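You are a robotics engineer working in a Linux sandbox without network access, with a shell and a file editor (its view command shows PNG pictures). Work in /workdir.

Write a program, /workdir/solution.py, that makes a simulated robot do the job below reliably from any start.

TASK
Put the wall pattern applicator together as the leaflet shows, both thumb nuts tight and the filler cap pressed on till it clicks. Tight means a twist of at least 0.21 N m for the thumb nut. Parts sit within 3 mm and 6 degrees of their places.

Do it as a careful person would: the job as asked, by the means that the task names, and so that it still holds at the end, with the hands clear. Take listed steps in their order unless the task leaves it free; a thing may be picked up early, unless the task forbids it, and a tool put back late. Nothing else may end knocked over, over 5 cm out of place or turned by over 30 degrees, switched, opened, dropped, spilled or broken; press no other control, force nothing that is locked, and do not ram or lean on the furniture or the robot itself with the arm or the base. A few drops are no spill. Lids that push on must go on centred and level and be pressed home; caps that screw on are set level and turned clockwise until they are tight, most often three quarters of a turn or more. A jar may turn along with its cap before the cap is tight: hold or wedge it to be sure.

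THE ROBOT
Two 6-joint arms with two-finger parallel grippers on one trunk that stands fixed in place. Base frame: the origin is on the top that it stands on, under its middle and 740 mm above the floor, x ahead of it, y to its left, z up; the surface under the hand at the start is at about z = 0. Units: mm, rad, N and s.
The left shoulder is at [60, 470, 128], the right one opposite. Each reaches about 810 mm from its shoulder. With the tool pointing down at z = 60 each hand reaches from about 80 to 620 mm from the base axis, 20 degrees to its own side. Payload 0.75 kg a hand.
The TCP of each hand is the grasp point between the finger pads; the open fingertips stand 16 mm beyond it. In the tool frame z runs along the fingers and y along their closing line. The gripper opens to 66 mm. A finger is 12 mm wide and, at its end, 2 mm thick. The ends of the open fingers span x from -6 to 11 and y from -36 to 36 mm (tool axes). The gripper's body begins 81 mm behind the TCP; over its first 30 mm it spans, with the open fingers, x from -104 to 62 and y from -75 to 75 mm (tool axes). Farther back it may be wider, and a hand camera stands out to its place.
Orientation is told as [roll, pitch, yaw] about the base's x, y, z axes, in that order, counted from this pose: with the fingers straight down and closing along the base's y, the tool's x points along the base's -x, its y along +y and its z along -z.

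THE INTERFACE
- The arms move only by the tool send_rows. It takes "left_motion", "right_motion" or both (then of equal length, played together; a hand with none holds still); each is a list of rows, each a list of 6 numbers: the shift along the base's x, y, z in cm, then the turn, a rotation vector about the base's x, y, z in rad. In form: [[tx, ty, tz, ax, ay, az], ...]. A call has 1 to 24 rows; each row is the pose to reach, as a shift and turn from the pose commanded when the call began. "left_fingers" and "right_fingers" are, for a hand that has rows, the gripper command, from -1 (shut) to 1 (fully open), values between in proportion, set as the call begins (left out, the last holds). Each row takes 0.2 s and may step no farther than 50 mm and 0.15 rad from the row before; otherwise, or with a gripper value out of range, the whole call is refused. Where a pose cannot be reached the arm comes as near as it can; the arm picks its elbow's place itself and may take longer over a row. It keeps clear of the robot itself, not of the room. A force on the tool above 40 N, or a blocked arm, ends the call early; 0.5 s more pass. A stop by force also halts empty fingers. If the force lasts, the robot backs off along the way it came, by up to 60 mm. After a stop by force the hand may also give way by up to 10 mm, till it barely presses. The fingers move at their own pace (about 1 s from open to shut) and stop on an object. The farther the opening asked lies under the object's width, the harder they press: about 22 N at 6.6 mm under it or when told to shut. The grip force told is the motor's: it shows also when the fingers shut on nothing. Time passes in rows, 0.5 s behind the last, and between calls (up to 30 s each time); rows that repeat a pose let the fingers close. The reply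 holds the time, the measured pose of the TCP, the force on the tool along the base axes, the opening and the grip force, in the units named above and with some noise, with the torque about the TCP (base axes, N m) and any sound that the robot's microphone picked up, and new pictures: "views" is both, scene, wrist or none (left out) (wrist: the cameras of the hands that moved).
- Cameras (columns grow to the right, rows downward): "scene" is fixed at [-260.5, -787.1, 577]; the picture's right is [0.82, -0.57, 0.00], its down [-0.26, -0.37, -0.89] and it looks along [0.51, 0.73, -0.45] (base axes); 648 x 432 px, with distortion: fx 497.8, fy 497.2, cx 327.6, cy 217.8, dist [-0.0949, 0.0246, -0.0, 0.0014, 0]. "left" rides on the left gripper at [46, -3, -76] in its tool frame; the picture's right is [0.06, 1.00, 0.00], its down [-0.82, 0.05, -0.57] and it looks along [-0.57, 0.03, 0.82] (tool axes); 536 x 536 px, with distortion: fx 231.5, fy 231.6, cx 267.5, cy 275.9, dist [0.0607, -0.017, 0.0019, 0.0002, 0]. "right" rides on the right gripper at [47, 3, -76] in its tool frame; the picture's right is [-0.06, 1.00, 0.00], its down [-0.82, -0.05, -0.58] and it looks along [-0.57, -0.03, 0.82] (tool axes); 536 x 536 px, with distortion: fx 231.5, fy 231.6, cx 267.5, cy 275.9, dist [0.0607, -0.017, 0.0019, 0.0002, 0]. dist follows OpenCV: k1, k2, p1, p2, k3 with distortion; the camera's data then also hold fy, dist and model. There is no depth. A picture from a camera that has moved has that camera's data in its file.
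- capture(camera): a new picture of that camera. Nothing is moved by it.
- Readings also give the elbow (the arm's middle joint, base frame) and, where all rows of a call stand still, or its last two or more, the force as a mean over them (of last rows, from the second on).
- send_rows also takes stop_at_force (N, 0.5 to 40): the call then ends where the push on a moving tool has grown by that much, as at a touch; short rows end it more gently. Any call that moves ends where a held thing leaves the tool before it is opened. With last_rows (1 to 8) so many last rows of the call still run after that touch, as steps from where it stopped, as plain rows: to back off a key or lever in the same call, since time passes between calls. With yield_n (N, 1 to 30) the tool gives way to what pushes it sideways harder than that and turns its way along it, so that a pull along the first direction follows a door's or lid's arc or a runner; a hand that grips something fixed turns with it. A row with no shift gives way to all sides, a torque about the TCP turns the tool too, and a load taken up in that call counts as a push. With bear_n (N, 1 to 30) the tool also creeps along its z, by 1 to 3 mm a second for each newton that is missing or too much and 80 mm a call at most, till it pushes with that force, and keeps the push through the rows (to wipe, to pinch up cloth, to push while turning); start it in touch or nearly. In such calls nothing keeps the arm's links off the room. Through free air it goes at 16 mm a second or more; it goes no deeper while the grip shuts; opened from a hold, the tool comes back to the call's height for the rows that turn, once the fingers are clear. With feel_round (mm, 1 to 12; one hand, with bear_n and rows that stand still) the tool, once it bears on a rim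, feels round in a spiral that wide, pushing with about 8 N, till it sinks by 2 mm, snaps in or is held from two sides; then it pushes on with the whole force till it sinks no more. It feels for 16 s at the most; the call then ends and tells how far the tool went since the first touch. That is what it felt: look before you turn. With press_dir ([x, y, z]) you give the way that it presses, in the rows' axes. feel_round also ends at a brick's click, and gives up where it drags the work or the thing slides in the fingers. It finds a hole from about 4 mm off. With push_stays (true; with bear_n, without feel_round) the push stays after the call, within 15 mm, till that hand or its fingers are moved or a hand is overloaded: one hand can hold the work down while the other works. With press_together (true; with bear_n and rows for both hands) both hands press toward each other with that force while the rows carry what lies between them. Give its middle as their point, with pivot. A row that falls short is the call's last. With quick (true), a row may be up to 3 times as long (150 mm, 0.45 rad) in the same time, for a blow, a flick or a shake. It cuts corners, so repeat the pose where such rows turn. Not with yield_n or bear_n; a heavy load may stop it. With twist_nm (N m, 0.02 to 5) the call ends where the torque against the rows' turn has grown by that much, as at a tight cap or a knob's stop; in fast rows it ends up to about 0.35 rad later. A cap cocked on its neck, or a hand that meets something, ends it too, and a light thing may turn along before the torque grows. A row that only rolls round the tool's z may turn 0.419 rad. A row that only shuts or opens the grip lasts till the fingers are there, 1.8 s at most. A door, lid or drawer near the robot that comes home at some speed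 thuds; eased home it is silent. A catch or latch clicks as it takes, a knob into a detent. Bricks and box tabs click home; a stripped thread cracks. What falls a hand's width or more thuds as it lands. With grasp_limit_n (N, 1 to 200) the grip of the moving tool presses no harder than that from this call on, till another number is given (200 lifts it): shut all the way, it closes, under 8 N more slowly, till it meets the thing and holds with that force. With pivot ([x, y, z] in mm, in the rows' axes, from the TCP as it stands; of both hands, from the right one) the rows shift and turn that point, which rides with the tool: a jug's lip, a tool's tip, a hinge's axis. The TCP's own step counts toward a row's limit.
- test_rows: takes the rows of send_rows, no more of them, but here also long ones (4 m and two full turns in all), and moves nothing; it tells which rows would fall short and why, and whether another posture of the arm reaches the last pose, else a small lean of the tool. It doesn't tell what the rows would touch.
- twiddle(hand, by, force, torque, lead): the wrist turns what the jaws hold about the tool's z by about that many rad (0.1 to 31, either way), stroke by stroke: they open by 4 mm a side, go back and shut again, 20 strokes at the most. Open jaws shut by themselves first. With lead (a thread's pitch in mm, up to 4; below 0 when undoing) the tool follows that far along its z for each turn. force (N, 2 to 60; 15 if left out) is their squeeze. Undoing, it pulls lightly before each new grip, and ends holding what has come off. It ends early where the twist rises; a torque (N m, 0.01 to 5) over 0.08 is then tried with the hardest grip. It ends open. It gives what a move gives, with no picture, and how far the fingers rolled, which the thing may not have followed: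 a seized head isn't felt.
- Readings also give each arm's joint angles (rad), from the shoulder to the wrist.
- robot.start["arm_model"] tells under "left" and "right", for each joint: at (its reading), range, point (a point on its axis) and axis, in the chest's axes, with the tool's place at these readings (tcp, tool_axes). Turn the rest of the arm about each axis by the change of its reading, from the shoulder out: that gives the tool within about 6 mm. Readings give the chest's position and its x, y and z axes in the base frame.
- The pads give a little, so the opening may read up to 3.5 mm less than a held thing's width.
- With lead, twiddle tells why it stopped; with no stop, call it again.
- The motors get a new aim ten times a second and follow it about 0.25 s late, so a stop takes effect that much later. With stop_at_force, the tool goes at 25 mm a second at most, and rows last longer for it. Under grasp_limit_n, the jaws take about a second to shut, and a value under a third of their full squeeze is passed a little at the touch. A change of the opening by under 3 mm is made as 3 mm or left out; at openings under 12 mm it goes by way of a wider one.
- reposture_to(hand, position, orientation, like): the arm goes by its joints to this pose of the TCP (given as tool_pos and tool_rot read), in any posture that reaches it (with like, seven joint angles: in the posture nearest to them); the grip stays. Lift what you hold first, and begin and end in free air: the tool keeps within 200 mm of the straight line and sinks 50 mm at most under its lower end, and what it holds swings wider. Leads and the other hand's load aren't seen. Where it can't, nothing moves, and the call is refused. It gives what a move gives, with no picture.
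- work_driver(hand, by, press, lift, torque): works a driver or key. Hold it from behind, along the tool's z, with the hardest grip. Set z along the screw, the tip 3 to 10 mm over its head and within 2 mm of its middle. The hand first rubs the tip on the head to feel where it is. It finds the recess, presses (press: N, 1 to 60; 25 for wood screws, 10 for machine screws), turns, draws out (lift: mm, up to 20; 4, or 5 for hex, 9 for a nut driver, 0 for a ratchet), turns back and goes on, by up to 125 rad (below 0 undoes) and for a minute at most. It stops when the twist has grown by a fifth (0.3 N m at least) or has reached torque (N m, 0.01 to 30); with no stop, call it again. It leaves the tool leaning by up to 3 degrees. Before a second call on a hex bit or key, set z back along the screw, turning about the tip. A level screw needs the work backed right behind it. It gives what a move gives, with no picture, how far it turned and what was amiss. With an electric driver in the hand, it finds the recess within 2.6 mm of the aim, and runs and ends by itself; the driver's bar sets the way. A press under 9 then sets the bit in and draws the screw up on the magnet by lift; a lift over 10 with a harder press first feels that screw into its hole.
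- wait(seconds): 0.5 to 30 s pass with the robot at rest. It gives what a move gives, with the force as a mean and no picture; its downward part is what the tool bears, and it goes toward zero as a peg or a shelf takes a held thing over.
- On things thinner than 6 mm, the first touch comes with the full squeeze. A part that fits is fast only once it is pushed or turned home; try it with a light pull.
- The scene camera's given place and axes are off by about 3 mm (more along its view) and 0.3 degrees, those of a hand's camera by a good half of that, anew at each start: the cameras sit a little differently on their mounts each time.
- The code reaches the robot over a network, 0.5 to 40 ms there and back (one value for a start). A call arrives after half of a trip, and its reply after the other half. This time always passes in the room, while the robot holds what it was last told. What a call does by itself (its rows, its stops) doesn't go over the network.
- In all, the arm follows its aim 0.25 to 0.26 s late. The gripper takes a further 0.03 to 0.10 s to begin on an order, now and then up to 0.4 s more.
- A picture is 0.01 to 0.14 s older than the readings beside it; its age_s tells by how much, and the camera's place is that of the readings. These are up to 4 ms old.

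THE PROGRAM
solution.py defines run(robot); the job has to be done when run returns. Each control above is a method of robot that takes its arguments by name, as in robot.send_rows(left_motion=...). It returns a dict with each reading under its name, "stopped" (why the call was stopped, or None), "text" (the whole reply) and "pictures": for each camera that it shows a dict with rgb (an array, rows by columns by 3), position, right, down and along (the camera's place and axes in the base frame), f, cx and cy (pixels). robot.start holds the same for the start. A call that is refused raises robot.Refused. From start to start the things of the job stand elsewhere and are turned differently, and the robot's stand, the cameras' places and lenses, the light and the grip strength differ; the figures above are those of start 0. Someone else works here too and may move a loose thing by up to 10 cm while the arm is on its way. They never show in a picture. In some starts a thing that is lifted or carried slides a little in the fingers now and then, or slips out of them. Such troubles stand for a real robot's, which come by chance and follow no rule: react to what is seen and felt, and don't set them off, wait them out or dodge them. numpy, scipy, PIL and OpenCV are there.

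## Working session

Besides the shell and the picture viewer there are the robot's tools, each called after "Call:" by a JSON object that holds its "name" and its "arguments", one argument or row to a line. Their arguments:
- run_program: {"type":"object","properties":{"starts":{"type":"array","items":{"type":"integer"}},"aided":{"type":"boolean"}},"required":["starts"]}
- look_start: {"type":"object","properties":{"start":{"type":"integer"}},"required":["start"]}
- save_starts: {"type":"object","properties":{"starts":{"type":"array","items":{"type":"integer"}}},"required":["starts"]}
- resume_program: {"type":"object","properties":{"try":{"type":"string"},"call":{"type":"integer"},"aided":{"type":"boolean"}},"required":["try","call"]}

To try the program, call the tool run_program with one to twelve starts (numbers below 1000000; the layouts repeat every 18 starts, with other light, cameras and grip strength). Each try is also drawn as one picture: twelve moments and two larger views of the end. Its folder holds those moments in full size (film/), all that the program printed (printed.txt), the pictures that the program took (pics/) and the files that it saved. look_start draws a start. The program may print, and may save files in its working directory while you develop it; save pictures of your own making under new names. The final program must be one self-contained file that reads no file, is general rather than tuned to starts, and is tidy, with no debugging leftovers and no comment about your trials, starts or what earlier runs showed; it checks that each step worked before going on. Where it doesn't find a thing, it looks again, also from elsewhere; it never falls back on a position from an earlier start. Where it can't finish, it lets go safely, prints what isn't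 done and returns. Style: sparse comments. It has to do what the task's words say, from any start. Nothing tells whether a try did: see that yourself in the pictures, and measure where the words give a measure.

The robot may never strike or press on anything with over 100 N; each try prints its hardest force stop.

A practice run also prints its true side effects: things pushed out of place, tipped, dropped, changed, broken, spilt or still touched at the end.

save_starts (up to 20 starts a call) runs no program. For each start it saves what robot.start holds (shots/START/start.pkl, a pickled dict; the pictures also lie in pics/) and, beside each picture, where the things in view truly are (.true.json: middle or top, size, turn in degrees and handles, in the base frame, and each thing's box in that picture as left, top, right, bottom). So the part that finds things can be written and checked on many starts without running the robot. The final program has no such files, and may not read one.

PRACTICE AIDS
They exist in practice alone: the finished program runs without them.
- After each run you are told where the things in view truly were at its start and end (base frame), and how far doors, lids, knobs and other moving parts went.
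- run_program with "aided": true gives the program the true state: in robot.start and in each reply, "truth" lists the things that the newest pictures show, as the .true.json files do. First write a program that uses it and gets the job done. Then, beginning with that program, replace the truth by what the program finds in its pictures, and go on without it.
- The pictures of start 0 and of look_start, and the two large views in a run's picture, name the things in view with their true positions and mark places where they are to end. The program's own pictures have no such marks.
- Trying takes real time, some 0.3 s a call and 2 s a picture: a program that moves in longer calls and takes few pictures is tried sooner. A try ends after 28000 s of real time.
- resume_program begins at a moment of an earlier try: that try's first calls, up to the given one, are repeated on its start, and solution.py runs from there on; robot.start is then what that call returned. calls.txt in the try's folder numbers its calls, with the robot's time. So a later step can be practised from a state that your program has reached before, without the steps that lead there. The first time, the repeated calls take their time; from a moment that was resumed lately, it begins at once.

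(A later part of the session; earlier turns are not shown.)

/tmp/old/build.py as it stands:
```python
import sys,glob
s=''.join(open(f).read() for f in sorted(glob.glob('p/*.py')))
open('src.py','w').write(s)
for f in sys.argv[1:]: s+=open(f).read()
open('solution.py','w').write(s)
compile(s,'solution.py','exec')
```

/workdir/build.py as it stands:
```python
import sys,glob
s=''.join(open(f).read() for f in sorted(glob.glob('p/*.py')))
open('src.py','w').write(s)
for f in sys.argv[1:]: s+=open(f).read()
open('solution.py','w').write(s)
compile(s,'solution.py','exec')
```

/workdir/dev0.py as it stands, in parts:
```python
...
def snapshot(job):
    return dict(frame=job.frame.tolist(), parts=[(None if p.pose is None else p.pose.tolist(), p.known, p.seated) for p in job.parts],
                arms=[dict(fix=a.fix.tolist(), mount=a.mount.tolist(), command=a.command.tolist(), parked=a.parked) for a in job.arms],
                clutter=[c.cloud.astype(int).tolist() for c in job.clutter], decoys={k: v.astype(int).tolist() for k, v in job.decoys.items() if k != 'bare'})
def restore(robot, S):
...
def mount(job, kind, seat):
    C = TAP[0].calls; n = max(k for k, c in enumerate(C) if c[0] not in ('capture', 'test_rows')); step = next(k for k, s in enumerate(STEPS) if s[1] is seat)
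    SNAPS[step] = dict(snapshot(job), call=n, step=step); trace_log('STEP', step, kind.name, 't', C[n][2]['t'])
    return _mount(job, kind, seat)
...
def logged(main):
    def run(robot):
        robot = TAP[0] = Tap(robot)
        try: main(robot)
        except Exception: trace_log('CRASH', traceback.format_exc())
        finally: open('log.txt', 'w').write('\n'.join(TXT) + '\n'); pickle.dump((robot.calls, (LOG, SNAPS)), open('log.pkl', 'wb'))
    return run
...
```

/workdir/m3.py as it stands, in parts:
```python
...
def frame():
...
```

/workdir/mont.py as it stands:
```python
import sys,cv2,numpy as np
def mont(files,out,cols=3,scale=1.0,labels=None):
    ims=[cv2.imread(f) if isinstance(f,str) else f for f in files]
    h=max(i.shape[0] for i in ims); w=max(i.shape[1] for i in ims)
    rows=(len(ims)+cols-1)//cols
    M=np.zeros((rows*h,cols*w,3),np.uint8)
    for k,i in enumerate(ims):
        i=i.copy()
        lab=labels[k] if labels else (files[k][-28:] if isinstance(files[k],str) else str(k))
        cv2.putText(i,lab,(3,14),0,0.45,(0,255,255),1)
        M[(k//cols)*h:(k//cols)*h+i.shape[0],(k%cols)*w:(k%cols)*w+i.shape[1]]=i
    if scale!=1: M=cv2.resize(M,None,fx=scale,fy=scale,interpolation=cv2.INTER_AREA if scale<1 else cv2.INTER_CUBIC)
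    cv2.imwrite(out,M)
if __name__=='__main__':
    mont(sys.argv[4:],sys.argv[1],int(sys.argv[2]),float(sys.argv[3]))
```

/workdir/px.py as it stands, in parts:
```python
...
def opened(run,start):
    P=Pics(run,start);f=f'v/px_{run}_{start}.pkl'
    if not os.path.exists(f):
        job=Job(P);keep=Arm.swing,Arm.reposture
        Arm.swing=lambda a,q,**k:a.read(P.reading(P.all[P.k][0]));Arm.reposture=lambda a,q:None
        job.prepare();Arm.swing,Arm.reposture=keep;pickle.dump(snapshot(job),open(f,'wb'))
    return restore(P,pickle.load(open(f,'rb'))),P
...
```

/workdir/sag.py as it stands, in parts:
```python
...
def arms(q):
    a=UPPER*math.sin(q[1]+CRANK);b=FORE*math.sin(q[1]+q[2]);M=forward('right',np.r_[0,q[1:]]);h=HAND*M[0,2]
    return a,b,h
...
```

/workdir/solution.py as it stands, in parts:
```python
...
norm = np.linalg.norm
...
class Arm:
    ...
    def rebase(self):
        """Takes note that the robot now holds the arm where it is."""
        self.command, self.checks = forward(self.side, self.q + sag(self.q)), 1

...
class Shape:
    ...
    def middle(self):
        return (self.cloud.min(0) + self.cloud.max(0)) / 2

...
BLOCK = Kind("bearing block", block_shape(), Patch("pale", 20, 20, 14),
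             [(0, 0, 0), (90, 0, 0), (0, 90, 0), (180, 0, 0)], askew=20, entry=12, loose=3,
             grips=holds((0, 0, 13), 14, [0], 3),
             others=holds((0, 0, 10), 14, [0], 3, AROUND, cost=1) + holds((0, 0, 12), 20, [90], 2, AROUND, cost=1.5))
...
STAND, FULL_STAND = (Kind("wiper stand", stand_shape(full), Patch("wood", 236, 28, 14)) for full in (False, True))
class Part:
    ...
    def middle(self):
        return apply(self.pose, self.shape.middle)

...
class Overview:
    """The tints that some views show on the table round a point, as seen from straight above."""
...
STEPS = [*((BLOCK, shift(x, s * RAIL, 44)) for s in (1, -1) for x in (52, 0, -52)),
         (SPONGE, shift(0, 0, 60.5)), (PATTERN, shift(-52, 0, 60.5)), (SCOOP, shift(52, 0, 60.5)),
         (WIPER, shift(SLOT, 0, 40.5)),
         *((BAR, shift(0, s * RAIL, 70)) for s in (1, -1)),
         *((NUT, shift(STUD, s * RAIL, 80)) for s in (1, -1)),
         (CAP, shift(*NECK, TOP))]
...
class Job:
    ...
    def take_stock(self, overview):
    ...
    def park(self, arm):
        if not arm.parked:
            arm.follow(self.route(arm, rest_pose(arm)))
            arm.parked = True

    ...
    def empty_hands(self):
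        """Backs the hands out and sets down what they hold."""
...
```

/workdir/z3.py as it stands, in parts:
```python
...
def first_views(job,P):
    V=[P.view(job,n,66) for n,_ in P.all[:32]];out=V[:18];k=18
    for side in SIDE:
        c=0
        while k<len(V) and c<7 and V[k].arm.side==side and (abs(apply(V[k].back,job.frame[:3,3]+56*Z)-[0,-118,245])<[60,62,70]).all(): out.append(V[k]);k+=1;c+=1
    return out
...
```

Call:
{"name": "run_program", "arguments": {
  "starts": [5015,6000,6001,6002,6003,6004,6005,6006,6007,6008]
}}

```text
start 5015: the program ran to its end; ended at 1539 s after 771 calls; force stops 0; side effects: none; picture: runs/048_start5015/film.png
truly, at the start (base frame, mm): bearing block middle [66.0, -117.0, 13.0], turned 105.0 degrees; bearing block middle [567.0, -101.0, 13.0], turned -112.0 degrees; bearing block middle [100.0, -294.0, 13.0], turned -92.0 degrees; bearing block middle [477.0, -85.0, 13.0], turned -16.0 degrees; bearing block middle [71.0, -238.0, 13.0], turned -75.0 degrees; bearing block middle [293.0, -146.0, 13.0], turned 11.0 degrees; pattern roller middle [301.0, 425.0, 40.0], turned -90.0 degrees; sponge roller middle [391.0, 425.0, 40.0], turned -90.0 degrees; scoop roller middle [211.0, 425.0, 40.0], turned -90.0 degrees; keeper bar middle [290.0, -230.0, 11.0], turned -53.0 degrees; keeper bar middle [266.0, -342.0, 5.0], turned -100.0 degrees; paint wiper middle [411.0, -160.0, 28.0], turned -90.0 degrees; thumb nut middle [194.0, -74.0, 8.0], turned -141.0 degrees; thumb nut middle [332.0, -31.0, 8.0], turned -133.0 degrees; filler cap middle [263.0, -87.0, 8.0], turned -73.0 degrees; applicator frame middle [337.0, 130.0, 48.0], turned -90.0 degrees
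truly, at the end (base frame, mm): bearing block middle [213.0, 238.0, 57.0], turned -90.0 degrees; bearing block middle [317.0, 23.0, 57.0], turned 90.0 degrees; bearing block middle [212.0, 23.0, 57.0], turned -90.0 degrees; bearing block middle [264.0, 23.0, 57.0], turned -90.0 degrees; pattern roller middle [213.0, 130.0, 61.0], turned -90.0 degrees; sponge roller middle [264.0, 129.0, 61.0], turned -90.0 degrees; scoop roller middle [317.0, 129.0, 61.0], turned -90.0 degrees; keeper bar middle [265.0, 237.0, 75.0], turned 89.0 degrees; keeper bar middle [265.0, 23.0, 75.0], turned -90.0 degrees; paint wiper middle [350.0, 129.0, 63.0], turned -90.0 degrees; thumb nut middle [238.0, 23.0, 88.0], turned 146.0 degrees; thumb nut middle [239.0, 237.0, 88.0], turned -79.0 degrees; filler cap middle [385.0, 80.0, 64.0], turned -17.0 degrees; concealed hinge middle [232.0, -537.0, 26.0], turned -90.0 degrees; concealed hinge middle [232.0, -443.0, 26.0], turned -90.0 degrees; hinge damper middle [350.0, -550.0, 11.0], turned -90.0 degrees
Trying the wiper again: it slipped out of the fingers
Trying the keeper bar again: it is not where it was

start 6000: the program ran to its end; ended at 1765 s after 899 calls; force stops 0; side effects: none; picture: runs/048_start6000/film.png
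truly, at the start (base frame, mm): bearing block middle [184.0, -252.0, 13.0], turned 96.0 degrees; bearing block middle [231.0, -230.0, 13.0], turned 175.0 degrees; bearing block middle [143.0, -279.0, 13.0], turned 14.0 degrees; bearing block middle [323.0, -238.0, 13.0], turned -48.0 degrees; bearing block middle [223.0, -271.0, 13.0], turned 42.0 degrees; bearing block middle [475.0, -140.0, 13.0], turned 113.0 degrees; pattern roller middle [301.0, 325.0, 40.0], turned -90.0 degrees; sponge roller middle [391.0, 325.0, 40.0], turned -90.0 degrees; scoop roller middle [211.0, 325.0, 40.0], turned -90.0 degrees; keeper bar middle [95.0, 124.0, 5.0], turned 133.0 degrees; keeper bar middle [72.0, -205.0, 5.0], turned 72.0 degrees; paint wiper middle [578.0, -166.0, 5.0], turned 103.0 degrees; thumb nut middle [332.0, -172.0, 8.0], turned -57.0 degrees; thumb nut middle [365.0, -440.0, 8.0], turned 163.0 degrees; filler cap middle [111.0, -9.0, 8.0], turned 16.0 degrees; applicator frame middle [337.0, 30.0, 48.0], turned -90.0 degrees
truly, at the end (base frame, mm): bearing block middle [213.0, 137.0, 57.0], turned -90.0 degrees; bearing block middle [213.0, -78.0, 57.0], turned -90.0 degrees; bearing block middle [316.0, -78.0, 57.0], turned -90.0 degrees; bearing block middle [264.0, -77.0, 57.0], turned -90.0 degrees; pattern roller middle [213.0, 29.0, 61.0], turned -90.0 degrees; sponge roller middle [264.0, 29.0, 61.0], turned -90.0 degrees; scoop roller middle [316.0, 29.0, 61.0], turned -90.0 degrees; keeper bar middle [265.0, 137.0, 75.0], turned -90.0 degrees; keeper bar middle [264.0, -77.0, 75.0], turned 90.0 degrees; paint wiper middle [350.0, 28.0, 63.0], turned -90.0 degrees; thumb nut middle [239.0, 137.0, 88.0], turned 22.0 degrees; thumb nut middle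 [239.0, -77.0, 88.0], turned -120.0 degrees; filler cap middle [385.0, -21.0, 64.0], turned -84.0 degrees; concealed hinge middle [232.0, -543.0, 26.0], turned -90.0 degrees; concealed hinge middle [232.0, -637.0, 26.0], turned -90.0 degrees; hinge damper middle [350.0, -590.0, 11.0], turned -90.0 degrees
Trying the wiper again: it does not sit right in the fingers
Trying the wiper again: it is not all the way down
Trying the keeper bar again: it is not where it was

start 6001: the program ran to its end; ended at 1498 s after 751 calls; force stops 0; side effects: none; picture: runs/048_start6001/film.png
truly, at the start (base frame, mm): bearing block middle [253.0, -86.0, 13.0], turned 177.0 degrees; bearing block middle [115.0, 42.0, 13.0], turned -134.0 degrees; bearing block middle [459.0, -34.0, 13.0], turned -96.0 degrees; bearing block middle [115.0, -5.0, 13.0], turned -57.0 degrees; bearing block middle [57.0, 150.0, 13.0], turned -20.0 degrees; pattern roller middle [301.0, 425.0, 40.0], turned -90.0 degrees; sponge roller middle [391.0, 425.0, 40.0], turned -90.0 degrees; scoop roller middle [211.0, 425.0, 40.0], turned -90.0 degrees; keeper bar middle [80.0, -85.0, 5.0], turned -103.0 degrees; keeper bar middle [105.0, -215.0, 5.0], turned 173.0 degrees; paint wiper middle [360.0, -207.0, 5.0], turned -88.0 degrees; thumb nut middle [608.0, -14.0, 8.0], turned 52.0 degrees; thumb nut middle [262.0, -234.0, 8.0], turned 12.0 degrees; filler cap middle [235.0, -145.0, 8.0], turned -99.0 degrees; applicator frame middle [337.0, 130.0, 48.0], turned -90.0 degrees; applicator leaflet middle [580.0, 401.0, 133.0], turned -91.0 degrees
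truly, at the end (base frame, mm): bearing block middle [316.0, 24.0, 57.0], turned 90.0 degrees; bearing block middle [213.0, 238.0, 57.0], turned 90.0 degrees; bearing block middle [212.0, 23.0, 57.0], turned -90.0 degrees; bearing block middle [264.0, 23.0, 57.0], turned -90.0 degrees; pattern roller middle [213.0, 131.0, 61.0], turned -90.0 degrees; sponge roller middle [264.0, 131.0, 61.0], turned -90.0 degrees; scoop roller middle [316.0, 130.0, 61.0], turned -90.0 degrees; keeper bar middle [264.0, 237.0, 75.0], turned -90.0 degrees; keeper bar middle [265.0, 23.0, 75.0], turned 90.0 degrees; paint wiper middle [351.0, 131.0, 63.0], turned -90.0 degrees; thumb nut middle [239.0, 238.0, 88.0], turned 178.0 degrees; thumb nut middle [239.0, 24.0, 88.0], turned -38.0 degrees; filler cap middle [385.0, 80.0, 64.0], turned -28.0 degrees; concealed hinge middle [232.0, -537.0, 26.0], turned -90.0 degrees; concealed hinge middle [232.0, -443.0, 26.0], turned -90.0 degrees; hinge damper middle [350.0, -550.0, 11.0], turned -90.0 degrees
Trying the bearing block again: it slipped out of the fingers
Trying the bearing block again: it is not where it was
Trying the sponge roller again: it slipped out of the fingers

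start 6002: the program ran to its end; ended at 1436 s after 723 calls; force stops 0; side effects: none; picture: runs/048_start6002/film.png
truly, at the start (base frame, mm): bearing block middle [397.0, -332.0, 13.0], turned 156.0 degrees; bearing block middle [357.0, -106.0, 13.0], turned -115.0 degrees; bearing block middle [290.0, -168.0, 13.0], turned 59.0 degrees; bearing block middle [65.0, -243.0, 13.0], turned 143.0 degrees; bearing block middle [294.0, -350.0, 13.0], turned 91.0 degrees; bearing block middle [337.0, -384.0, 13.0], turned -109.0 degrees; pattern roller middle [350.0, 375.0, 40.0], turned -90.0 degrees; sponge roller middle [440.0, 375.0, 40.0], turned -90.0 degrees; scoop roller middle [260.0, 375.0, 40.0], turned -90.0 degrees; keeper bar middle [121.0, -90.0, 5.0], turned -79.0 degrees; keeper bar middle [325.0, -254.0, 11.0], turned 72.0 degrees; paint wiper middle [561.0, -281.0, 5.0], turned -111.0 degrees; thumb nut middle [384.0, -173.0, 8.0], turned 37.0 degrees; thumb nut middle [142.0, -160.0, 8.0], turned -98.0 degrees; filler cap middle [202.0, -212.0, 8.0], turned -52.0 degrees; applicator frame middle [387.0, 80.0, 48.0], turned -90.0 degrees
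truly, at the end (base frame, mm): bearing block middle [367.0, -27.0, 57.0], turned 90.0 degrees; bearing block middle [366.0, 188.0, 57.0], turned 90.0 degrees; bearing block middle [315.0, 187.0, 57.0], turned -90.0 degrees; bearing block middle [263.0, 187.0, 57.0], turned -90.0 degrees; pattern roller middle [262.0, 80.0, 61.0], turned -90.0 degrees; sponge roller middle [314.0, 80.0, 61.0], turned -90.0 degrees; scoop roller middle [366.0, 80.0, 61.0], turned 90.0 degrees; keeper bar middle [315.0, 187.0, 75.0], turned -89.0 degrees; keeper bar middle [314.0, -27.0, 75.0], turned 90.0 degrees; paint wiper middle [400.0, 80.0, 63.0], turned 90.0 degrees; thumb nut middle [289.0, 188.0, 88.0], turned 38.0 degrees; thumb nut middle [289.0, -26.0, 88.0], turned 172.0 degrees; filler cap middle [435.0, 31.0, 64.0], turned -180.0 degrees; concealed hinge middle [283.0, -587.0, 26.0], turned -90.0 degrees; concealed hinge middle [283.0, -493.0, 26.0], turned -90.0 degrees; hinge damper middle [400.0, -540.0, 11.0], turned -90.0 degrees

start 6003: the program ran to its end; ended at 1270 s after 660 calls; force stops 0; side effects: none; picture: runs/048_start6003/film.png
truly, at the start (base frame, mm): bearing block middle [83.0, -38.0, 13.0], turned -145.0 degrees; bearing block middle [329.0, -415.0, 13.0], turned 113.0 degrees; bearing block middle [4.0, -313.0, 13.0], turned -132.0 degrees; bearing block middle [202.0, -244.0, 13.0], turned 3.0 degrees; bearing block middle [130.0, -44.0, 13.0], turned 37.0 degrees; bearing block middle [104.0, -86.0, 13.0], turned -11.0 degrees; pattern roller middle [301.0, 225.0, 40.0], turned -90.0 degrees; sponge roller middle [390.0, 225.0, 40.0], turned -90.0 degrees; scoop roller middle [210.0, 225.0, 40.0], turned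 -90.0 degrees; keeper bar middle [60.0, -261.0, 5.0], turned 77.0 degrees; keeper bar middle [350.0, -511.0, 5.0], turned -6.0 degrees; paint wiper middle [478.0, -314.0, 5.0], turned 98.0 degrees; thumb nut middle [331.0, -259.0, 8.0], turned -84.0 degrees; thumb nut middle [252.0, -409.0, 8.0], turned -74.0 degrees; filler cap middle [279.0, -288.0, 8.0], turned 69.0 degrees; applicator frame middle [337.0, -70.0, 48.0], turned -90.0 degrees
truly, at the end (base frame, mm): bearing block middle [265.0, 37.0, 57.0], turned -90.0 degrees; bearing block middle [264.0, -177.0, 57.0], turned 90.0 degrees; bearing block middle [213.0, -177.0, 57.0], turned -90.0 degrees; bearing block middle [317.0, -177.0, 57.0], turned -90.0 degrees; bearing block middle [317.0, 37.0, 57.0], turned 90.0 degrees; bearing block middle [213.0, 37.0, 57.0], turned -90.0 degrees; pattern roller middle [212.0, -70.0, 61.0], turned -90.0 degrees; sponge roller middle [265.0, -70.0, 61.0], turned -90.0 degrees; scoop roller middle [316.0, -70.0, 61.0], turned -90.0 degrees; keeper bar middle [266.0, 37.0, 75.0], turned 89.0 degrees; keeper bar middle [265.0, -176.0, 75.0], turned 90.0 degrees; paint wiper middle [351.0, -71.0, 63.0], turned -90.0 degrees; thumb nut middle [239.0, 38.0, 88.0], turned -59.0 degrees; thumb nut middle [239.0, -176.0, 88.0], turned -53.0 degrees; filler cap middle [385.0, -120.0, 64.0], turned 9.0 degrees; concealed hinge middle [233.0, -643.0, 26.0], turned -90.0 degrees

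start 6004: the program ran to its end; ended at 1569 s after 778 calls; force stops 0; side effects: none; picture: runs/048_start6004/film.png
truly, at the start (base frame, mm): bearing block middle [104.0, -278.0, 13.0], turned 50.0 degrees; bearing block middle [163.0, 30.0, 13.0], turned -74.0 degrees; bearing block middle [351.0, -174.0, 13.0], turned 80.0 degrees; bearing block middle [329.0, -122.0, 13.0], turned -37.0 degrees; bearing block middle [245.0, -267.0, 13.0], turned -179.0 degrees; bearing block middle [272.0, -188.0, 13.0], turned -38.0 degrees; pattern roller middle [351.0, 375.0, 40.0], turned -90.0 degrees; sponge roller middle [441.0, 375.0, 40.0], turned -90.0 degrees; scoop roller middle [261.0, 375.0, 40.0], turned -90.0 degrees; keeper bar middle [389.0, -384.0, 5.0], turned 164.0 degrees; keeper bar middle [159.0, -128.0, 5.0], turned -40.0 degrees; paint wiper middle [461.0, -210.0, 28.0], turned -90.0 degrees; thumb nut middle [275.0, -100.0, 8.0], turned -136.0 degrees; thumb nut middle [628.0, -205.0, 8.0], turned 89.0 degrees; filler cap middle [170.0, -259.0, 8.0], turned 0.0 degrees; applicator frame middle [387.0, 80.0, 48.0], turned -90.0 degrees
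truly, at the end (base frame, mm): bearing block middle [264.0, 186.0, 57.0], turned -90.0 degrees; bearing block middle [315.0, -27.0, 57.0], turned 90.0 degrees; pattern roller middle [264.0, 79.0, 61.0], turned -90.0 degrees; sponge roller middle [315.0, 79.0, 61.0], turned -90.0 degrees; scoop roller middle [367.0, 79.0, 61.0], turned -90.0 degrees; keeper bar middle [316.0, -27.0, 75.0], turned 90.0 degrees; keeper bar middle [315.0, 186.0, 75.0], turned 90.0 degrees; paint wiper middle [400.0, 80.0, 63.0], turned -90.0 degrees; thumb nut middle [289.0, 186.0, 88.0], turned -130.0 degrees; thumb nut middle [289.0, -28.0, 88.0], turned 122.0 degrees; concealed hinge middle [282.0, -587.0, 26.0], turned -90.0 degrees; concealed hinge middle [282.0, -493.0, 26.0], turned -90.0 degrees; hinge damper middle [400.0, -540.0, 11.0], turned -90.0 degrees; hinge damper middle [400.0, -600.0, 11.0], turned -90.0 degrees; arm cover middle [465.0, -540.0, 7.0], turned -90.0 degrees; arm cover middle [465.0, -600.0, 7.0], turned -90.0 degrees

start 6005: the program ran to its end; ended at 1464 s after 742 calls; force stops 0; side effects: none; picture: runs/048_start6005/film.png
truly, at the start (base frame, mm): bearing block middle [66.0, -117.0, 13.0], turned 105.0 degrees; bearing block middle [567.0, -101.0, 13.0], turned -112.0 degrees; bearing block middle [101.0, -294.0, 13.0], turned -92.0 degrees; bearing block middle [477.0, -84.0, 13.0], turned -16.0 degrees; bearing block middle [71.0, -238.0, 13.0], turned -75.0 degrees; bearing block middle [293.0, -146.0, 13.0], turned 11.0 degrees; pattern roller middle [300.0, 425.0, 40.0], turned -90.0 degrees; sponge roller middle [390.0, 425.0, 40.0], turned -90.0 degrees; scoop roller middle [210.0, 425.0, 40.0],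 turned -90.0 degrees; keeper bar middle [290.0, -230.0, 11.0], turned -53.0 degrees; keeper bar middle [266.0, -342.0, 5.0], turned -100.0 degrees; paint wiper middle [411.0, -160.0, 28.0], turned -90.0 degrees; thumb nut middle [194.0, -74.0, 8.0], turned -141.0 degrees; thumb nut middle [332.0, -31.0, 8.0], turned -133.0 degrees; filler cap middle [263.0, -87.0, 8.0], turned -73.0 degrees; applicator frame middle [337.0, 130.0, 48.0], turned -90.0 degrees
truly, at the end (base frame, mm): bearing block middle [212.0, 237.0, 57.0], turned -90.0 degrees; bearing block middle [317.0, 23.0, 57.0], turned 90.0 degrees; bearing block middle [316.0, 237.0, 57.0], turned 90.0 degrees; bearing block middle [265.0, 23.0, 57.0], turned -90.0 degrees; bearing block middle [264.0, 237.0, 57.0], turned 90.0 degrees; pattern roller middle [213.0, 130.0, 61.0], turned -90.0 degrees; sponge roller middle [265.0, 131.0, 61.0], turned -90.0 degrees; scoop roller middle [316.0, 130.0, 61.0], turned -90.0 degrees; keeper bar middle [264.0, 237.0, 75.0], turned 90.0 degrees; keeper bar middle [265.0, 23.0, 75.0], turned -90.0 degrees; paint wiper middle [352.0, 130.0, 63.0], turned -90.0 degrees; thumb nut middle [239.0, 23.0, 88.0], turned 143.0 degrees; thumb nut middle [238.0, 237.0, 88.0], turned 89.0 degrees; filler cap middle [385.0, 81.0, 64.0], turned -13.0 degrees; concealed hinge middle [233.0, -537.0, 26.0], turned -90.0 degrees; concealed hinge middle [233.0, -443.0, 26.0], turned -90.0 degrees
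Trying the thumb nut again: it is not where it was

start 6006: the program ran to its end; ended at 1528 s after 794 calls; force stops 0; side effects: none; picture: runs/048_start6006/film.png
truly, at the start (base frame, mm): bearing block middle [252.0, -97.0, 13.0], turned 17.0 degrees; bearing block middle [298.0, -135.0, 13.0], turned 96.0 degrees; bearing block middle [138.0, 77.0, 13.0], turned 14.0 degrees; bearing block middle [605.0, -172.0, 13.0], turned 177.0 degrees; bearing block middle [84.0, 6.0, 13.0], turned -38.0 degrees; bearing block middle [123.0, -78.0, 13.0], turned -67.0 degrees; pattern roller middle [351.0, 375.0, 40.0], turned -90.0 degrees; sponge roller middle [441.0, 375.0, 40.0], turned -90.0 degrees; scoop roller middle [261.0, 375.0, 40.0], turned -90.0 degrees; keeper bar middle [230.0, -232.0, 5.0], turned 99.0 degrees; keeper bar middle [215.0, -335.0, 10.0], turned -98.0 degrees; paint wiper middle [461.0, -210.0, 28.0], turned -90.0 degrees; thumb nut middle [219.0, -154.0, 8.0], turned -42.0 degrees; thumb nut middle [329.0, -361.0, 8.0], turned -123.0 degrees; filler cap middle [359.0, -128.0, 8.0], turned -159.0 degrees; applicator frame middle [387.0, 80.0, 48.0], turned -90.0 degrees
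truly, at the end (base frame, mm): bearing block middle [367.0, -28.0, 57.0], turned 90.0 degrees; bearing block middle [263.0, -28.0, 57.0], turned -90.0 degrees; bearing block middle [263.0, 186.0, 57.0], turned 90.0 degrees; bearing block middle [315.0, -28.0, 57.0], turned -90.0 degrees; pattern roller middle [263.0, 80.0, 61.0], turned -90.0 degrees; sponge roller middle [314.0, 79.0, 61.0], turned -90.0 degrees; scoop roller middle [366.0, 79.0, 61.0], turned -90.0 degrees; keeper bar middle [315.0, 186.0, 75.0], turned -90.0 degrees; keeper bar middle [316.0, -28.0, 75.0], turned -90.0 degrees; paint wiper middle [401.0, 80.0, 63.0], turned -90.0 degrees; thumb nut middle [289.0, 186.0, 88.0], turned 26.0 degrees; thumb nut middle [289.0, -28.0, 88.0], turned -147.0 degrees; concealed hinge middle [282.0, -587.0, 26.0], turned -90.0 degrees; concealed hinge middle [282.0, -493.0, 26.0], turned -90.0 degrees; hinge damper middle [400.0, -540.0, 11.0], turned -90.0 degrees; hinge damper middle [400.0, -600.0, 11.0], turned -90.0 degrees
Trying the keeper bar again: it slipped out of the fingers
Trying the thumb nut again: it slipped out of the fingers

start 6007: the program ran to its end; ended at 2042 s after 1016 calls; force stops 0; side effects: none; picture: runs/048_start6007/film.png
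truly, at the start (base frame, mm): bearing block middle [173.0, 83.0, 13.0], turned 30.0 degrees; bearing block middle [121.0, 85.0, 13.0], turned 72.0 degrees; bearing block middle [522.0, -156.0, 13.0], turned 121.0 degrees; bearing block middle [277.0, -421.0, 13.0], turned -63.0 degrees; bearing block middle [352.0, -395.0, 13.0], turned 37.0 degrees; bearing block middle [170.0, -323.0, 13.0], turned 50.0 degrees; pattern roller middle [350.0, 375.0, 40.0], turned -90.0 degrees; sponge roller middle [440.0, 375.0, 40.0], turned -90.0 degrees; scoop roller middle [260.0, 375.0, 40.0], turned -90.0 degrees; keeper bar middle [183.0, -187.0, 5.0], turned -60.0 degrees; keeper bar middle [284.0, -316.0, 5.0], turned 175.0 degrees; paint wiper middle [399.0, -183.0, 5.0], turned 83.0 degrees; thumb nut middle [326.0, -199.0, 8.0], turned 179.0 degrees; thumb nut middle [609.0, -170.0, 8.0], turned -86.0 degrees; filler cap middle [444.0, -378.0, 8.0], turned 49.0 degrees; applicator frame middle [387.0, 80.0, 48.0], turned -90.0 degrees
truly, at the end (base frame, mm): bearing block middle [367.0, 187.0, 57.0], turned 90.0 degrees; bearing block middle [315.0, 187.0, 57.0], turned 90.0 degrees; bearing block middle [263.0, 188.0, 57.0], turned 90.0 degrees; bearing block middle [366.0, -27.0, 57.0], turned -90.0 degrees; pattern roller middle [263.0, 81.0, 61.0], turned 90.0 degrees; sponge roller middle [314.0, 79.0, 61.0], turned -90.0 degrees; scoop roller middle [366.0, 79.0, 61.0], turned -90.0 degrees; keeper bar middle [314.0, 186.0, 75.0], turned 90.0 degrees; keeper bar middle [315.0, -27.0, 75.0], turned 90.0 degrees; paint wiper middle [402.0, 81.0, 63.0], turned -90.0 degrees; thumb nut middle [289.0, 187.0, 88.0], turned -156.0 degrees; thumb nut middle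 [288.0, -27.0, 88.0], turned -61.0 degrees; filler cap middle [435.0, 30.0, 64.0], turned 30.0 degrees; concealed hinge middle [283.0, -587.0, 26.0], turned -90.0 degrees; concealed hinge middle [283.0, -493.0, 26.0], turned -90.0 degrees; hinge damper middle [400.0, -540.0, 11.0], turned -90.0 degrees
Trying the bearing block again: it slipped out of the fingers
Trying the bearing block again: it slipped out of the fingers
Trying the pattern roller again: it slipped out of the fingers
Trying the wiper again: it is not all the way down

start 6008: the program ran to its end; ended at 1944 s after 980 calls; force stops 0; side effects: none; picture: runs/048_start6008/film.png
truly, at the start (base frame, mm): bearing block middle [130.0, -15.0, 13.0], turned 92.0 degrees; bearing block middle [179.0, -215.0, 13.0], turned 106.0 degrees; bearing block middle [182.0, -116.0, 13.0], turned 71.0 degrees; bearing block middle [235.0, -371.0, 13.0], turned -179.0 degrees; bearing block middle [319.0, -158.0, 13.0], turned -175.0 degrees; bearing block middle [196.0, -318.0, 13.0], turned 169.0 degrees; pattern roller middle [350.0, 375.0, 40.0], turned -90.0 degrees; sponge roller middle [440.0, 375.0, 40.0], turned -90.0 degrees; scoop roller middle [260.0, 375.0, 40.0], turned -90.0 degrees; keeper bar middle [373.0, -377.0, 9.0], turned 175.0 degrees; keeper bar middle [607.0, -205.0, 5.0], turned 171.0 degrees; paint wiper middle [461.0, -210.0, 28.0], turned -90.0 degrees; thumb nut middle [86.0, -188.0, 8.0], turned 72.0 degrees; thumb nut middle [285.0, -111.0, 8.0], turned 0.0 degrees; filler cap middle [313.0, -217.0, 8.0], turned -106.0 degrees; applicator frame middle [387.0, 80.0, 48.0], turned -90.0 degrees
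truly, at the end (base frame, mm): bearing block middle [367.0, 187.0, 57.0], turned -90.0 degrees; bearing block middle [315.0, 187.0, 57.0], turned -90.0 degrees; bearing block middle [262.0, -27.0, 57.0], turned 90.0 degrees; bearing block middle [263.0, 187.0, 57.0], turned -90.0 degrees; pattern roller middle [263.0, 81.0, 61.0], turned -90.0 degrees; sponge roller middle [314.0, 80.0, 61.0], turned -90.0 degrees; scoop roller middle [366.0, 79.0, 61.0], turned -90.0 degrees; keeper bar middle [314.0, -28.0, 75.0], turned 90.0 degrees; keeper bar middle [315.0, 186.0, 75.0], turned -90.0 degrees; paint wiper middle [401.0, 80.0, 63.0], turned -90.0 degrees; thumb nut middle [289.0, 187.0, 88.0], turned 66.0 degrees; filler cap middle [435.0, 30.0, 64.0], turned -154.0 degrees; concealed hinge middle [283.0, -587.0, 26.0], turned -90.0 degrees; concealed hinge middle [283.0, -493.0, 26.0], turned -90.0 degrees; hinge damper middle [400.0, -540.0, 11.0], turned -90.0 degrees; hinge damper middle [400.0, -600.0, 11.0], turned -90.0 degrees
Trying the bearing block again: it slipped out of the fingers
Trying the bearing block again: it is not where it was
Trying the bearing block again: it slipped out of the fingers
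Trying the bearing block again: it slipped out of the fingers
```

```bash
cd /workdir; cmp solution.py final_v4.py
last(){ ls runs/048_start$1/pics/*.png | sed 's/.*\///' | sort -n | tail -$2 | head -1 | sed "s|^|runs/048_start$1/pics/|"; }
python3 mont.py v/a.png 3 0.8 $(last 6004 1) $(last 6006 1) $(last 6008 6); cat dev1.py; tail -5 dev0.py; grep -n "capture" runs/046_start5015/calls.txt | sed -n 64,76p; sed -n 376,392p runs/046_start5015/calls.txt
```

```text
def main(robot):
    job = Job(robot); job.prepare()
    for kind, seat in STEPS:
        try: job.mount(kind, seat)
        except Trouble as e: print('FAILED', kind.name, e); trace_log('FAILED', kind.name, e); job.empty_hands()
    for arm in job.arms: job.park(arm)
run = logged(main)
        try: main(robot)
        except Exception: trace_log('CRASH', traceback.format_exc())
        finally: open('log.txt', 'w').write('\n'.join(TXT) + '\n'); pickle.dump((robot.calls, (LOG, SNAPS)), open('log.pkl', 'wb'))
    return run
run = logged(run)
307:307 598.8 s capture
320:320 623.8 s capture
322:322 625.4 s capture
334:334 648.3 s capture
344:344 662.0 s capture
348:348 673.7 s capture
350:350 675.3 s capture
361:361 695.4 s capture
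374:374 717.1 s capture
376:376 721.3 s capture
378:378 722.9 s capture
392:392 748.6 s capture
394:394 753.4 s capture
376 721.3 s capture
377 722.9 s send_rows
378 722.9 s capture
379 725.2 s send_rows
380 726.5 s send_rows
381 727.9 s send_rows
382 730.4 s send_rows
383 732.9 s send_rows
384 734.9 s send_rows
385 736.2 s send_rows
386 737.3 s send_rows
387 738.9 s send_rows
388 741.3 s send_rows
389 742.0 s send_rows
390 743.0 s send_rows
391 748.6 s send_rows
392 748.6 s capture
```

View /workdir/v/a.png

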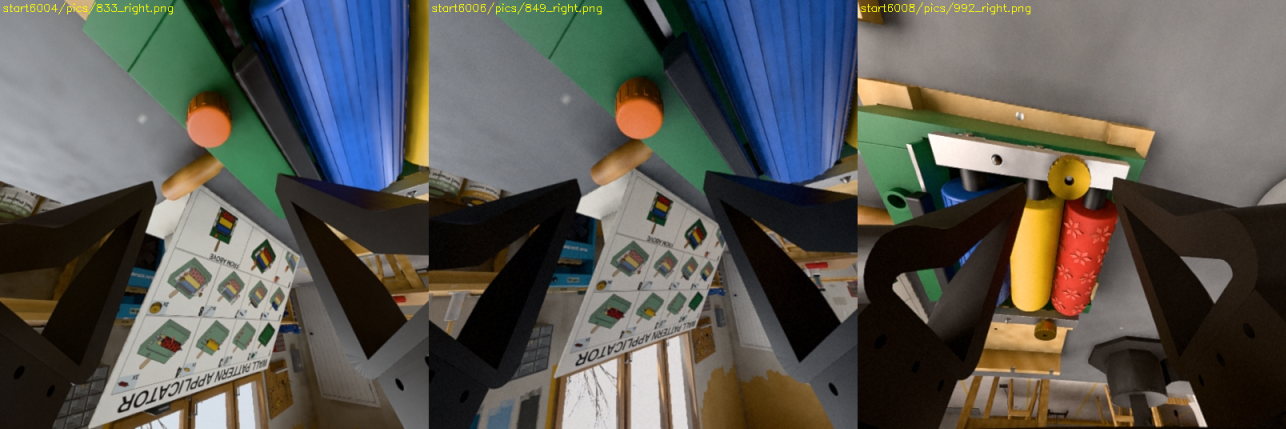

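```bash
cd /workdir && sed -n 205,262p solution.py; cat > z7.py <<'E'
from z3 import *
job,P=opened('046',5015);V=first_views(job,P)
job.parts=[Part(k) for k,_ in STEPS]+[Part(STAND)];job.clutter=[];job.take_stock(Overview(V,job.frame))
bl=[p for p in job.parts if p.kind is BLOCK];lost=min(bl,key=lambda p:norm(p.middle[:2]-[100,-294]))
for p,(k,seat) in zip([p for p in bl if p is not lost],STEPS): p.pose=job.frame@seat;p.seated=p.known=True
lost.known=False
open('dev9.py','w').write('SNAP = %r\n'%snapshot(job)+'''
def main(robot):
    job = restore(robot, SNAP)
    for arm in job.arms: arm.rebase()
    job.arms[1].parked = False
    try: job.mount(*STEPS[5]); print('sixth block seated')
    except Trouble as e: print('FAILED', e); job.empty_hands()
    for arm in job.arms: job.park(arm)
run = logged(main)
''')
E
python3 z7.py && python3 build.py dev0.py dev9.py
```

```text
    def aim(self):
        aim = inverse(self.side, self.command)
        return self.q + sag(self.q) if aim is None else aim

    def send(self, poses, opening=None, **options):
        start, self.command = self.command, poses[-1]
        options[self.side + "_motion"] = [[float(v) for v in (*(M - start)[:3, 3] / 10, *log(M @ inv(start))[3:])]
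                                          for M in poses]
        if opening is not None:
            options[self.side + "_fingers"] = float(np.clip(opening / 33 - 1, -1, 1))
        try:
            self.read(self.robot.send_rows(**options))
        except self.robot.Refused as refusal:
            self.command = start
            raise Trouble(str(refusal)) from None
        short = self.stopped or "out of reach" in self.text
        if short or "feel_round" in options:
            self.rebase()
        if self.load:
            self.load.pose = self.load.last = self.tool() @ self.held
            if self.width < self.hold.width - 5 or "left the tool" in str(self.stopped):
                self.load.known, self.load = False, None
                raise Trouble("it slipped out of the fingers")
        if short and "feel_round" not in options:
            raise Trouble(self.stopped or "the arm fell short")

    def rebase(self):
        """Takes note that the robot now holds the arm where it is."""
        self.command, self.checks = forward(self.side, self.q + sag(self.q)), 1

    def play(self, aims, **options):
        """Sends the joints' aims as rows, with more rows between those that lie too far apart."""
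        last, poses = self.aim(), []
        for aim in aims:
            distance, angle = apart(poses[-1] if poses else self.command, forward(self.side, aim))
            n = 1 + int(max(distance / 46, angle / 0.138))
            poses += [forward(self.side, last + (aim - last) * (k + 1) / n) for k in range(n)]
            last = aim
        for k in range(0, len(poses), 24):
            self.send(poses[k:k + 24], **options)

    def relax(self, **options):
        self.play([self.q + sag(self.q)], **options)

    def follow(self, path, **options):
        """Runs through joint vectors, one a row, each joint's aim leading it by its friction."""
        start = mark = self.q
        way, aims = np.zeros(6), []
        lead = np.clip(self.aim() - start - sag(start), -friction(start), friction(start))
        for q in path:
            moving = np.abs(q - mark) > 2e-4
            way = np.where(moving, np.sign(q - mark), way)
            mark = np.where(moving, q, mark)
            lead = np.where(moving, way * friction(q), lead)
            aims.append(q + sag(q) + lead)
        self.play(aims, **options)
        slid = (way * (self.q - start) > 3e-4) | (np.abs(np.array(path) - start).max(0) > 0.02)
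        self.checks += slid.sum() / 6
```

Call:
{"name": "resume_program", "arguments": {
  "try": "046_start5015",
  "call": 391
}}

```text
start 5015: the program ran to its end; ended at 1016 s after 197 calls; force stops 0; side effects: none; picture: runs/049_start5015/film.png
truly, at the start (base frame, mm): bearing block middle [66.0, -117.0, 13.0], turned 105.0 degrees; bearing block middle [567.0, -101.0, 13.0], turned -112.0 degrees; bearing block middle [100.0, -294.0, 13.0], turned -92.0 degrees; bearing block middle [477.0, -85.0, 13.0], turned -16.0 degrees; bearing block middle [71.0, -238.0, 13.0], turned -75.0 degrees; bearing block middle [293.0, -146.0, 13.0], turned 11.0 degrees; pattern roller middle [301.0, 425.0, 40.0], turned -90.0 degrees; sponge roller middle [391.0, 425.0, 40.0], turned -90.0 degrees; scoop roller middle [211.0, 425.0, 40.0], turned -90.0 degrees; keeper bar middle [290.0, -230.0, 11.0], turned -53.0 degrees; keeper bar middle [266.0, -342.0, 5.0], turned -100.0 degrees; paint wiper middle [411.0, -160.0, 28.0], turned -90.0 degrees; thumb nut middle [194.0, -74.0, 8.0], turned -141.0 degrees; thumb nut middle [332.0, -31.0, 8.0], turned -133.0 degrees; filler cap middle [263.0, -87.0, 8.0], turned -73.0 degrees; applicator frame middle [337.0, 130.0, 48.0], turned -90.0 degrees
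truly, at the end (base frame, mm): bearing block middle [317.0, 22.0, 57.0], turned 90.0 degrees; bearing block middle [-85.0, -85.0, 7.0], turned -76.0 degrees; bearing block middle [316.0, 236.0, 57.0], turned 90.0 degrees; bearing block middle [265.0, 22.0, 57.0], turned -90.0 degrees; pattern roller middle [301.0, 425.0, 40.0], turned -90.0 degrees; sponge roller middle [391.0, 425.0, 40.0], turned -90.0 degrees; scoop roller middle [211.0, 425.0, 40.0], turned -90.0 degrees; keeper bar middle [290.0, -230.0, 11.0], turned -53.0 degrees; keeper bar middle [266.0, -342.0, 5.0], turned -100.0 degrees; paint wiper middle [411.0, -160.0, 28.0], turned -90.0 degrees; thumb nut middle [194.0, -74.0, 8.0], turned -141.0 degrees; thumb nut middle [332.0, -31.0, 8.0], turned -133.0 degrees; filler cap middle [263.0, -87.0, 8.0], turned -73.0 degrees; applicator leaflet middle [574.0, 370.0, 133.0], turned -90.0 degrees; applicator frame middle [337.0, 129.0, 48.0], turned -90.0 degrees
Trying the bearing block again: it slipped out of the fingers
Trying the bearing block again: the arm fell short
Trying the bearing block again: the arm fell short
Trying the bearing block again: the arm fell short
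Trying the bearing block again: the arm fell short
Trying the bearing block again: the arm fell short
Trying the bearing block again: the arm fell short
Trying the bearing block again: the arm fell short
Trying the bearing block again: the arm fell short
Trying the bearing block again: the arm fell short
Trying the bearing block again: the arm fell short
Trying the bearing block again: the arm fell short
Trying the bearing block again: the arm fell short
Trying the bearing block again: the arm fell short
Trying the bearing block again: the arm fell short
FAILED the arm fell short
```

```bash
cd /workdir && cp final_v4.py solution.py; cut -c1-230 runs/049_start5015/log.txt | head -60; cat lg.py | head -20
```

```text
0 STEP 5 bearing block t 748.60
7 found bearing block 0.85 [ -44.63 -227.43    9.99] [-1. -0. -0.] None
7 plan bearing block False right [ 0.68 -0.   -0.73] 3.29 [160. -40.   0.] [0. 0. 1.]
11 pick bearing block score 0.90/157 [  1.67   2.7   25.89 176.31   0.15  -0.11]
11 last [0.9  0.95] [ 0.12  0.02 -0.22] [ -57.73 -228.8     8.32] None
11 plan bearing block False right [ 0.68 -0.   -0.73] 3.33 [160. -40.   0.] [0. 0. 1.]
16 pick bearing block score 0.95/228 [-2.98 -0.04  0.6   0.19  5.51  0.37]
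16 last [0.98 0.93] [-0.03  0.11 -0.03] [ -57.02 -228.84   11.09] None
16 plan bearing block False right [ 0.66  0.01 -0.75] 3.32 [160. -40.   0.] [0. 0. 1.]
27 down -0.16 2.71 29.60
28 gripped 13.30 0.00 [ 0.01  3.57  0.34  0.    0.   -0.  ] [0.6 0.8 2.7]
30 TROUBLE bearing block it slipped out of the fingers
39 found bearing block 0.94 [-81.1  -90.02   7.  ] [-0.  1.  0.] None
39 plan bearing block False right [-0.17 -0.   -0.98] 2.11 [ 293.5  -131.26    7.  ] [0. 1. 0.]
43 pick bearing block score 0.70/252 [ 0.99 -1.28  0.96 -0.03 -0.84  0.12]
43 last [0.68 0.72] [-0.17  0.73  0.2 ] [ -78.9 -101.9    5.7] None
43 plan bearing block False right [-0.18  0.   -0.98] 1.66 [ 293.5  -131.26    7.  ] [0. 1. 0.]
50 down -0.21 1.50 35.70
51 gripped 19.00 0.00 [-0.57  0.41  0.43 -0.    0.    0.01] [-0.5  0.2  4.9]
53 TROUBLE bearing block the arm fell short
95 put -0.86 [ 1.3 -2.2 10.2]
102 TROUBLE bearing block the arm fell short
109 TROUBLE bearing block the arm fell short
116 TROUBLE bearing block the arm fell short
123 TROUBLE bearing block the arm fell short
130 TROUBLE bearing block the arm fell short
137 TROUBLE bearing block the arm fell short
144 TROUBLE bearing block the arm fell short
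151 TROUBLE bearing block the arm fell short
158 TROUBLE bearing block the arm fell short
165 TROUBLE bearing block the arm fell short
172 TROUBLE bearing block the arm fell short
179 TROUBLE bearing block the arm fell short
186 TROUBLE bearing block the arm fell short
193 TROUBLE bearing block the arm fell short
197 CRASH Traceback (most recent call last):
  File "solution.py", line 2304, in run
    try: main(robot)
         ~~~~^^^^^^^
  File "solution.py", line 2317, in main
    for arm in job.arms: job.park(arm)
                         ~~~~~~~~^^^^^
  File "solution.py", line 1594, in park
    arm.follow(self.route(arm, rest_pose(arm)))
    ~~~~~~~~~~^^^^^^^^^^^^^^^^^^^^^^^^^^^^^^^^^
  File "solution.py", line 260, in follow
    self.play(aims, **options)
    ~~~~~~~~~^^^^^^^^^^^^^^^^^
  File "solution.py", line 244, in play
    self.send(poses[k:k + 24], **options)
    ~~~~~~~~~^^^^^^^^^^^^^^^^^^^^^^^^^^^^
  File "solution.py", line 229, in send
    raise Trouble(self.stopped or "the arm fell short")
<run_path>.Trouble: the arm fell short

"""python3 lg.py run step [maxlines] [grep-out]"""
import sys,re
L=open(f'runs/{sys.argv[1]}/log.txt').read().split('\n');on=False;out=[]
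for l in L:
    w=l.split()
    if len(w)>2 and w[1]=='STEP': on=w[2] in sys.argv[2].split(',')
    if on and not(len(sys.argv)>4 and len(w)>1 and w[1] in sys.argv[4].split(',')): out.append(re.sub(r'\[ ','[',re.sub(r' +',' ',l)).replace('; the commanded pose is now the measured one','')[:170])
print('\n'.join(out[:int(sys.argv[3]) if len(sys.argv)>3 else 60]))
```

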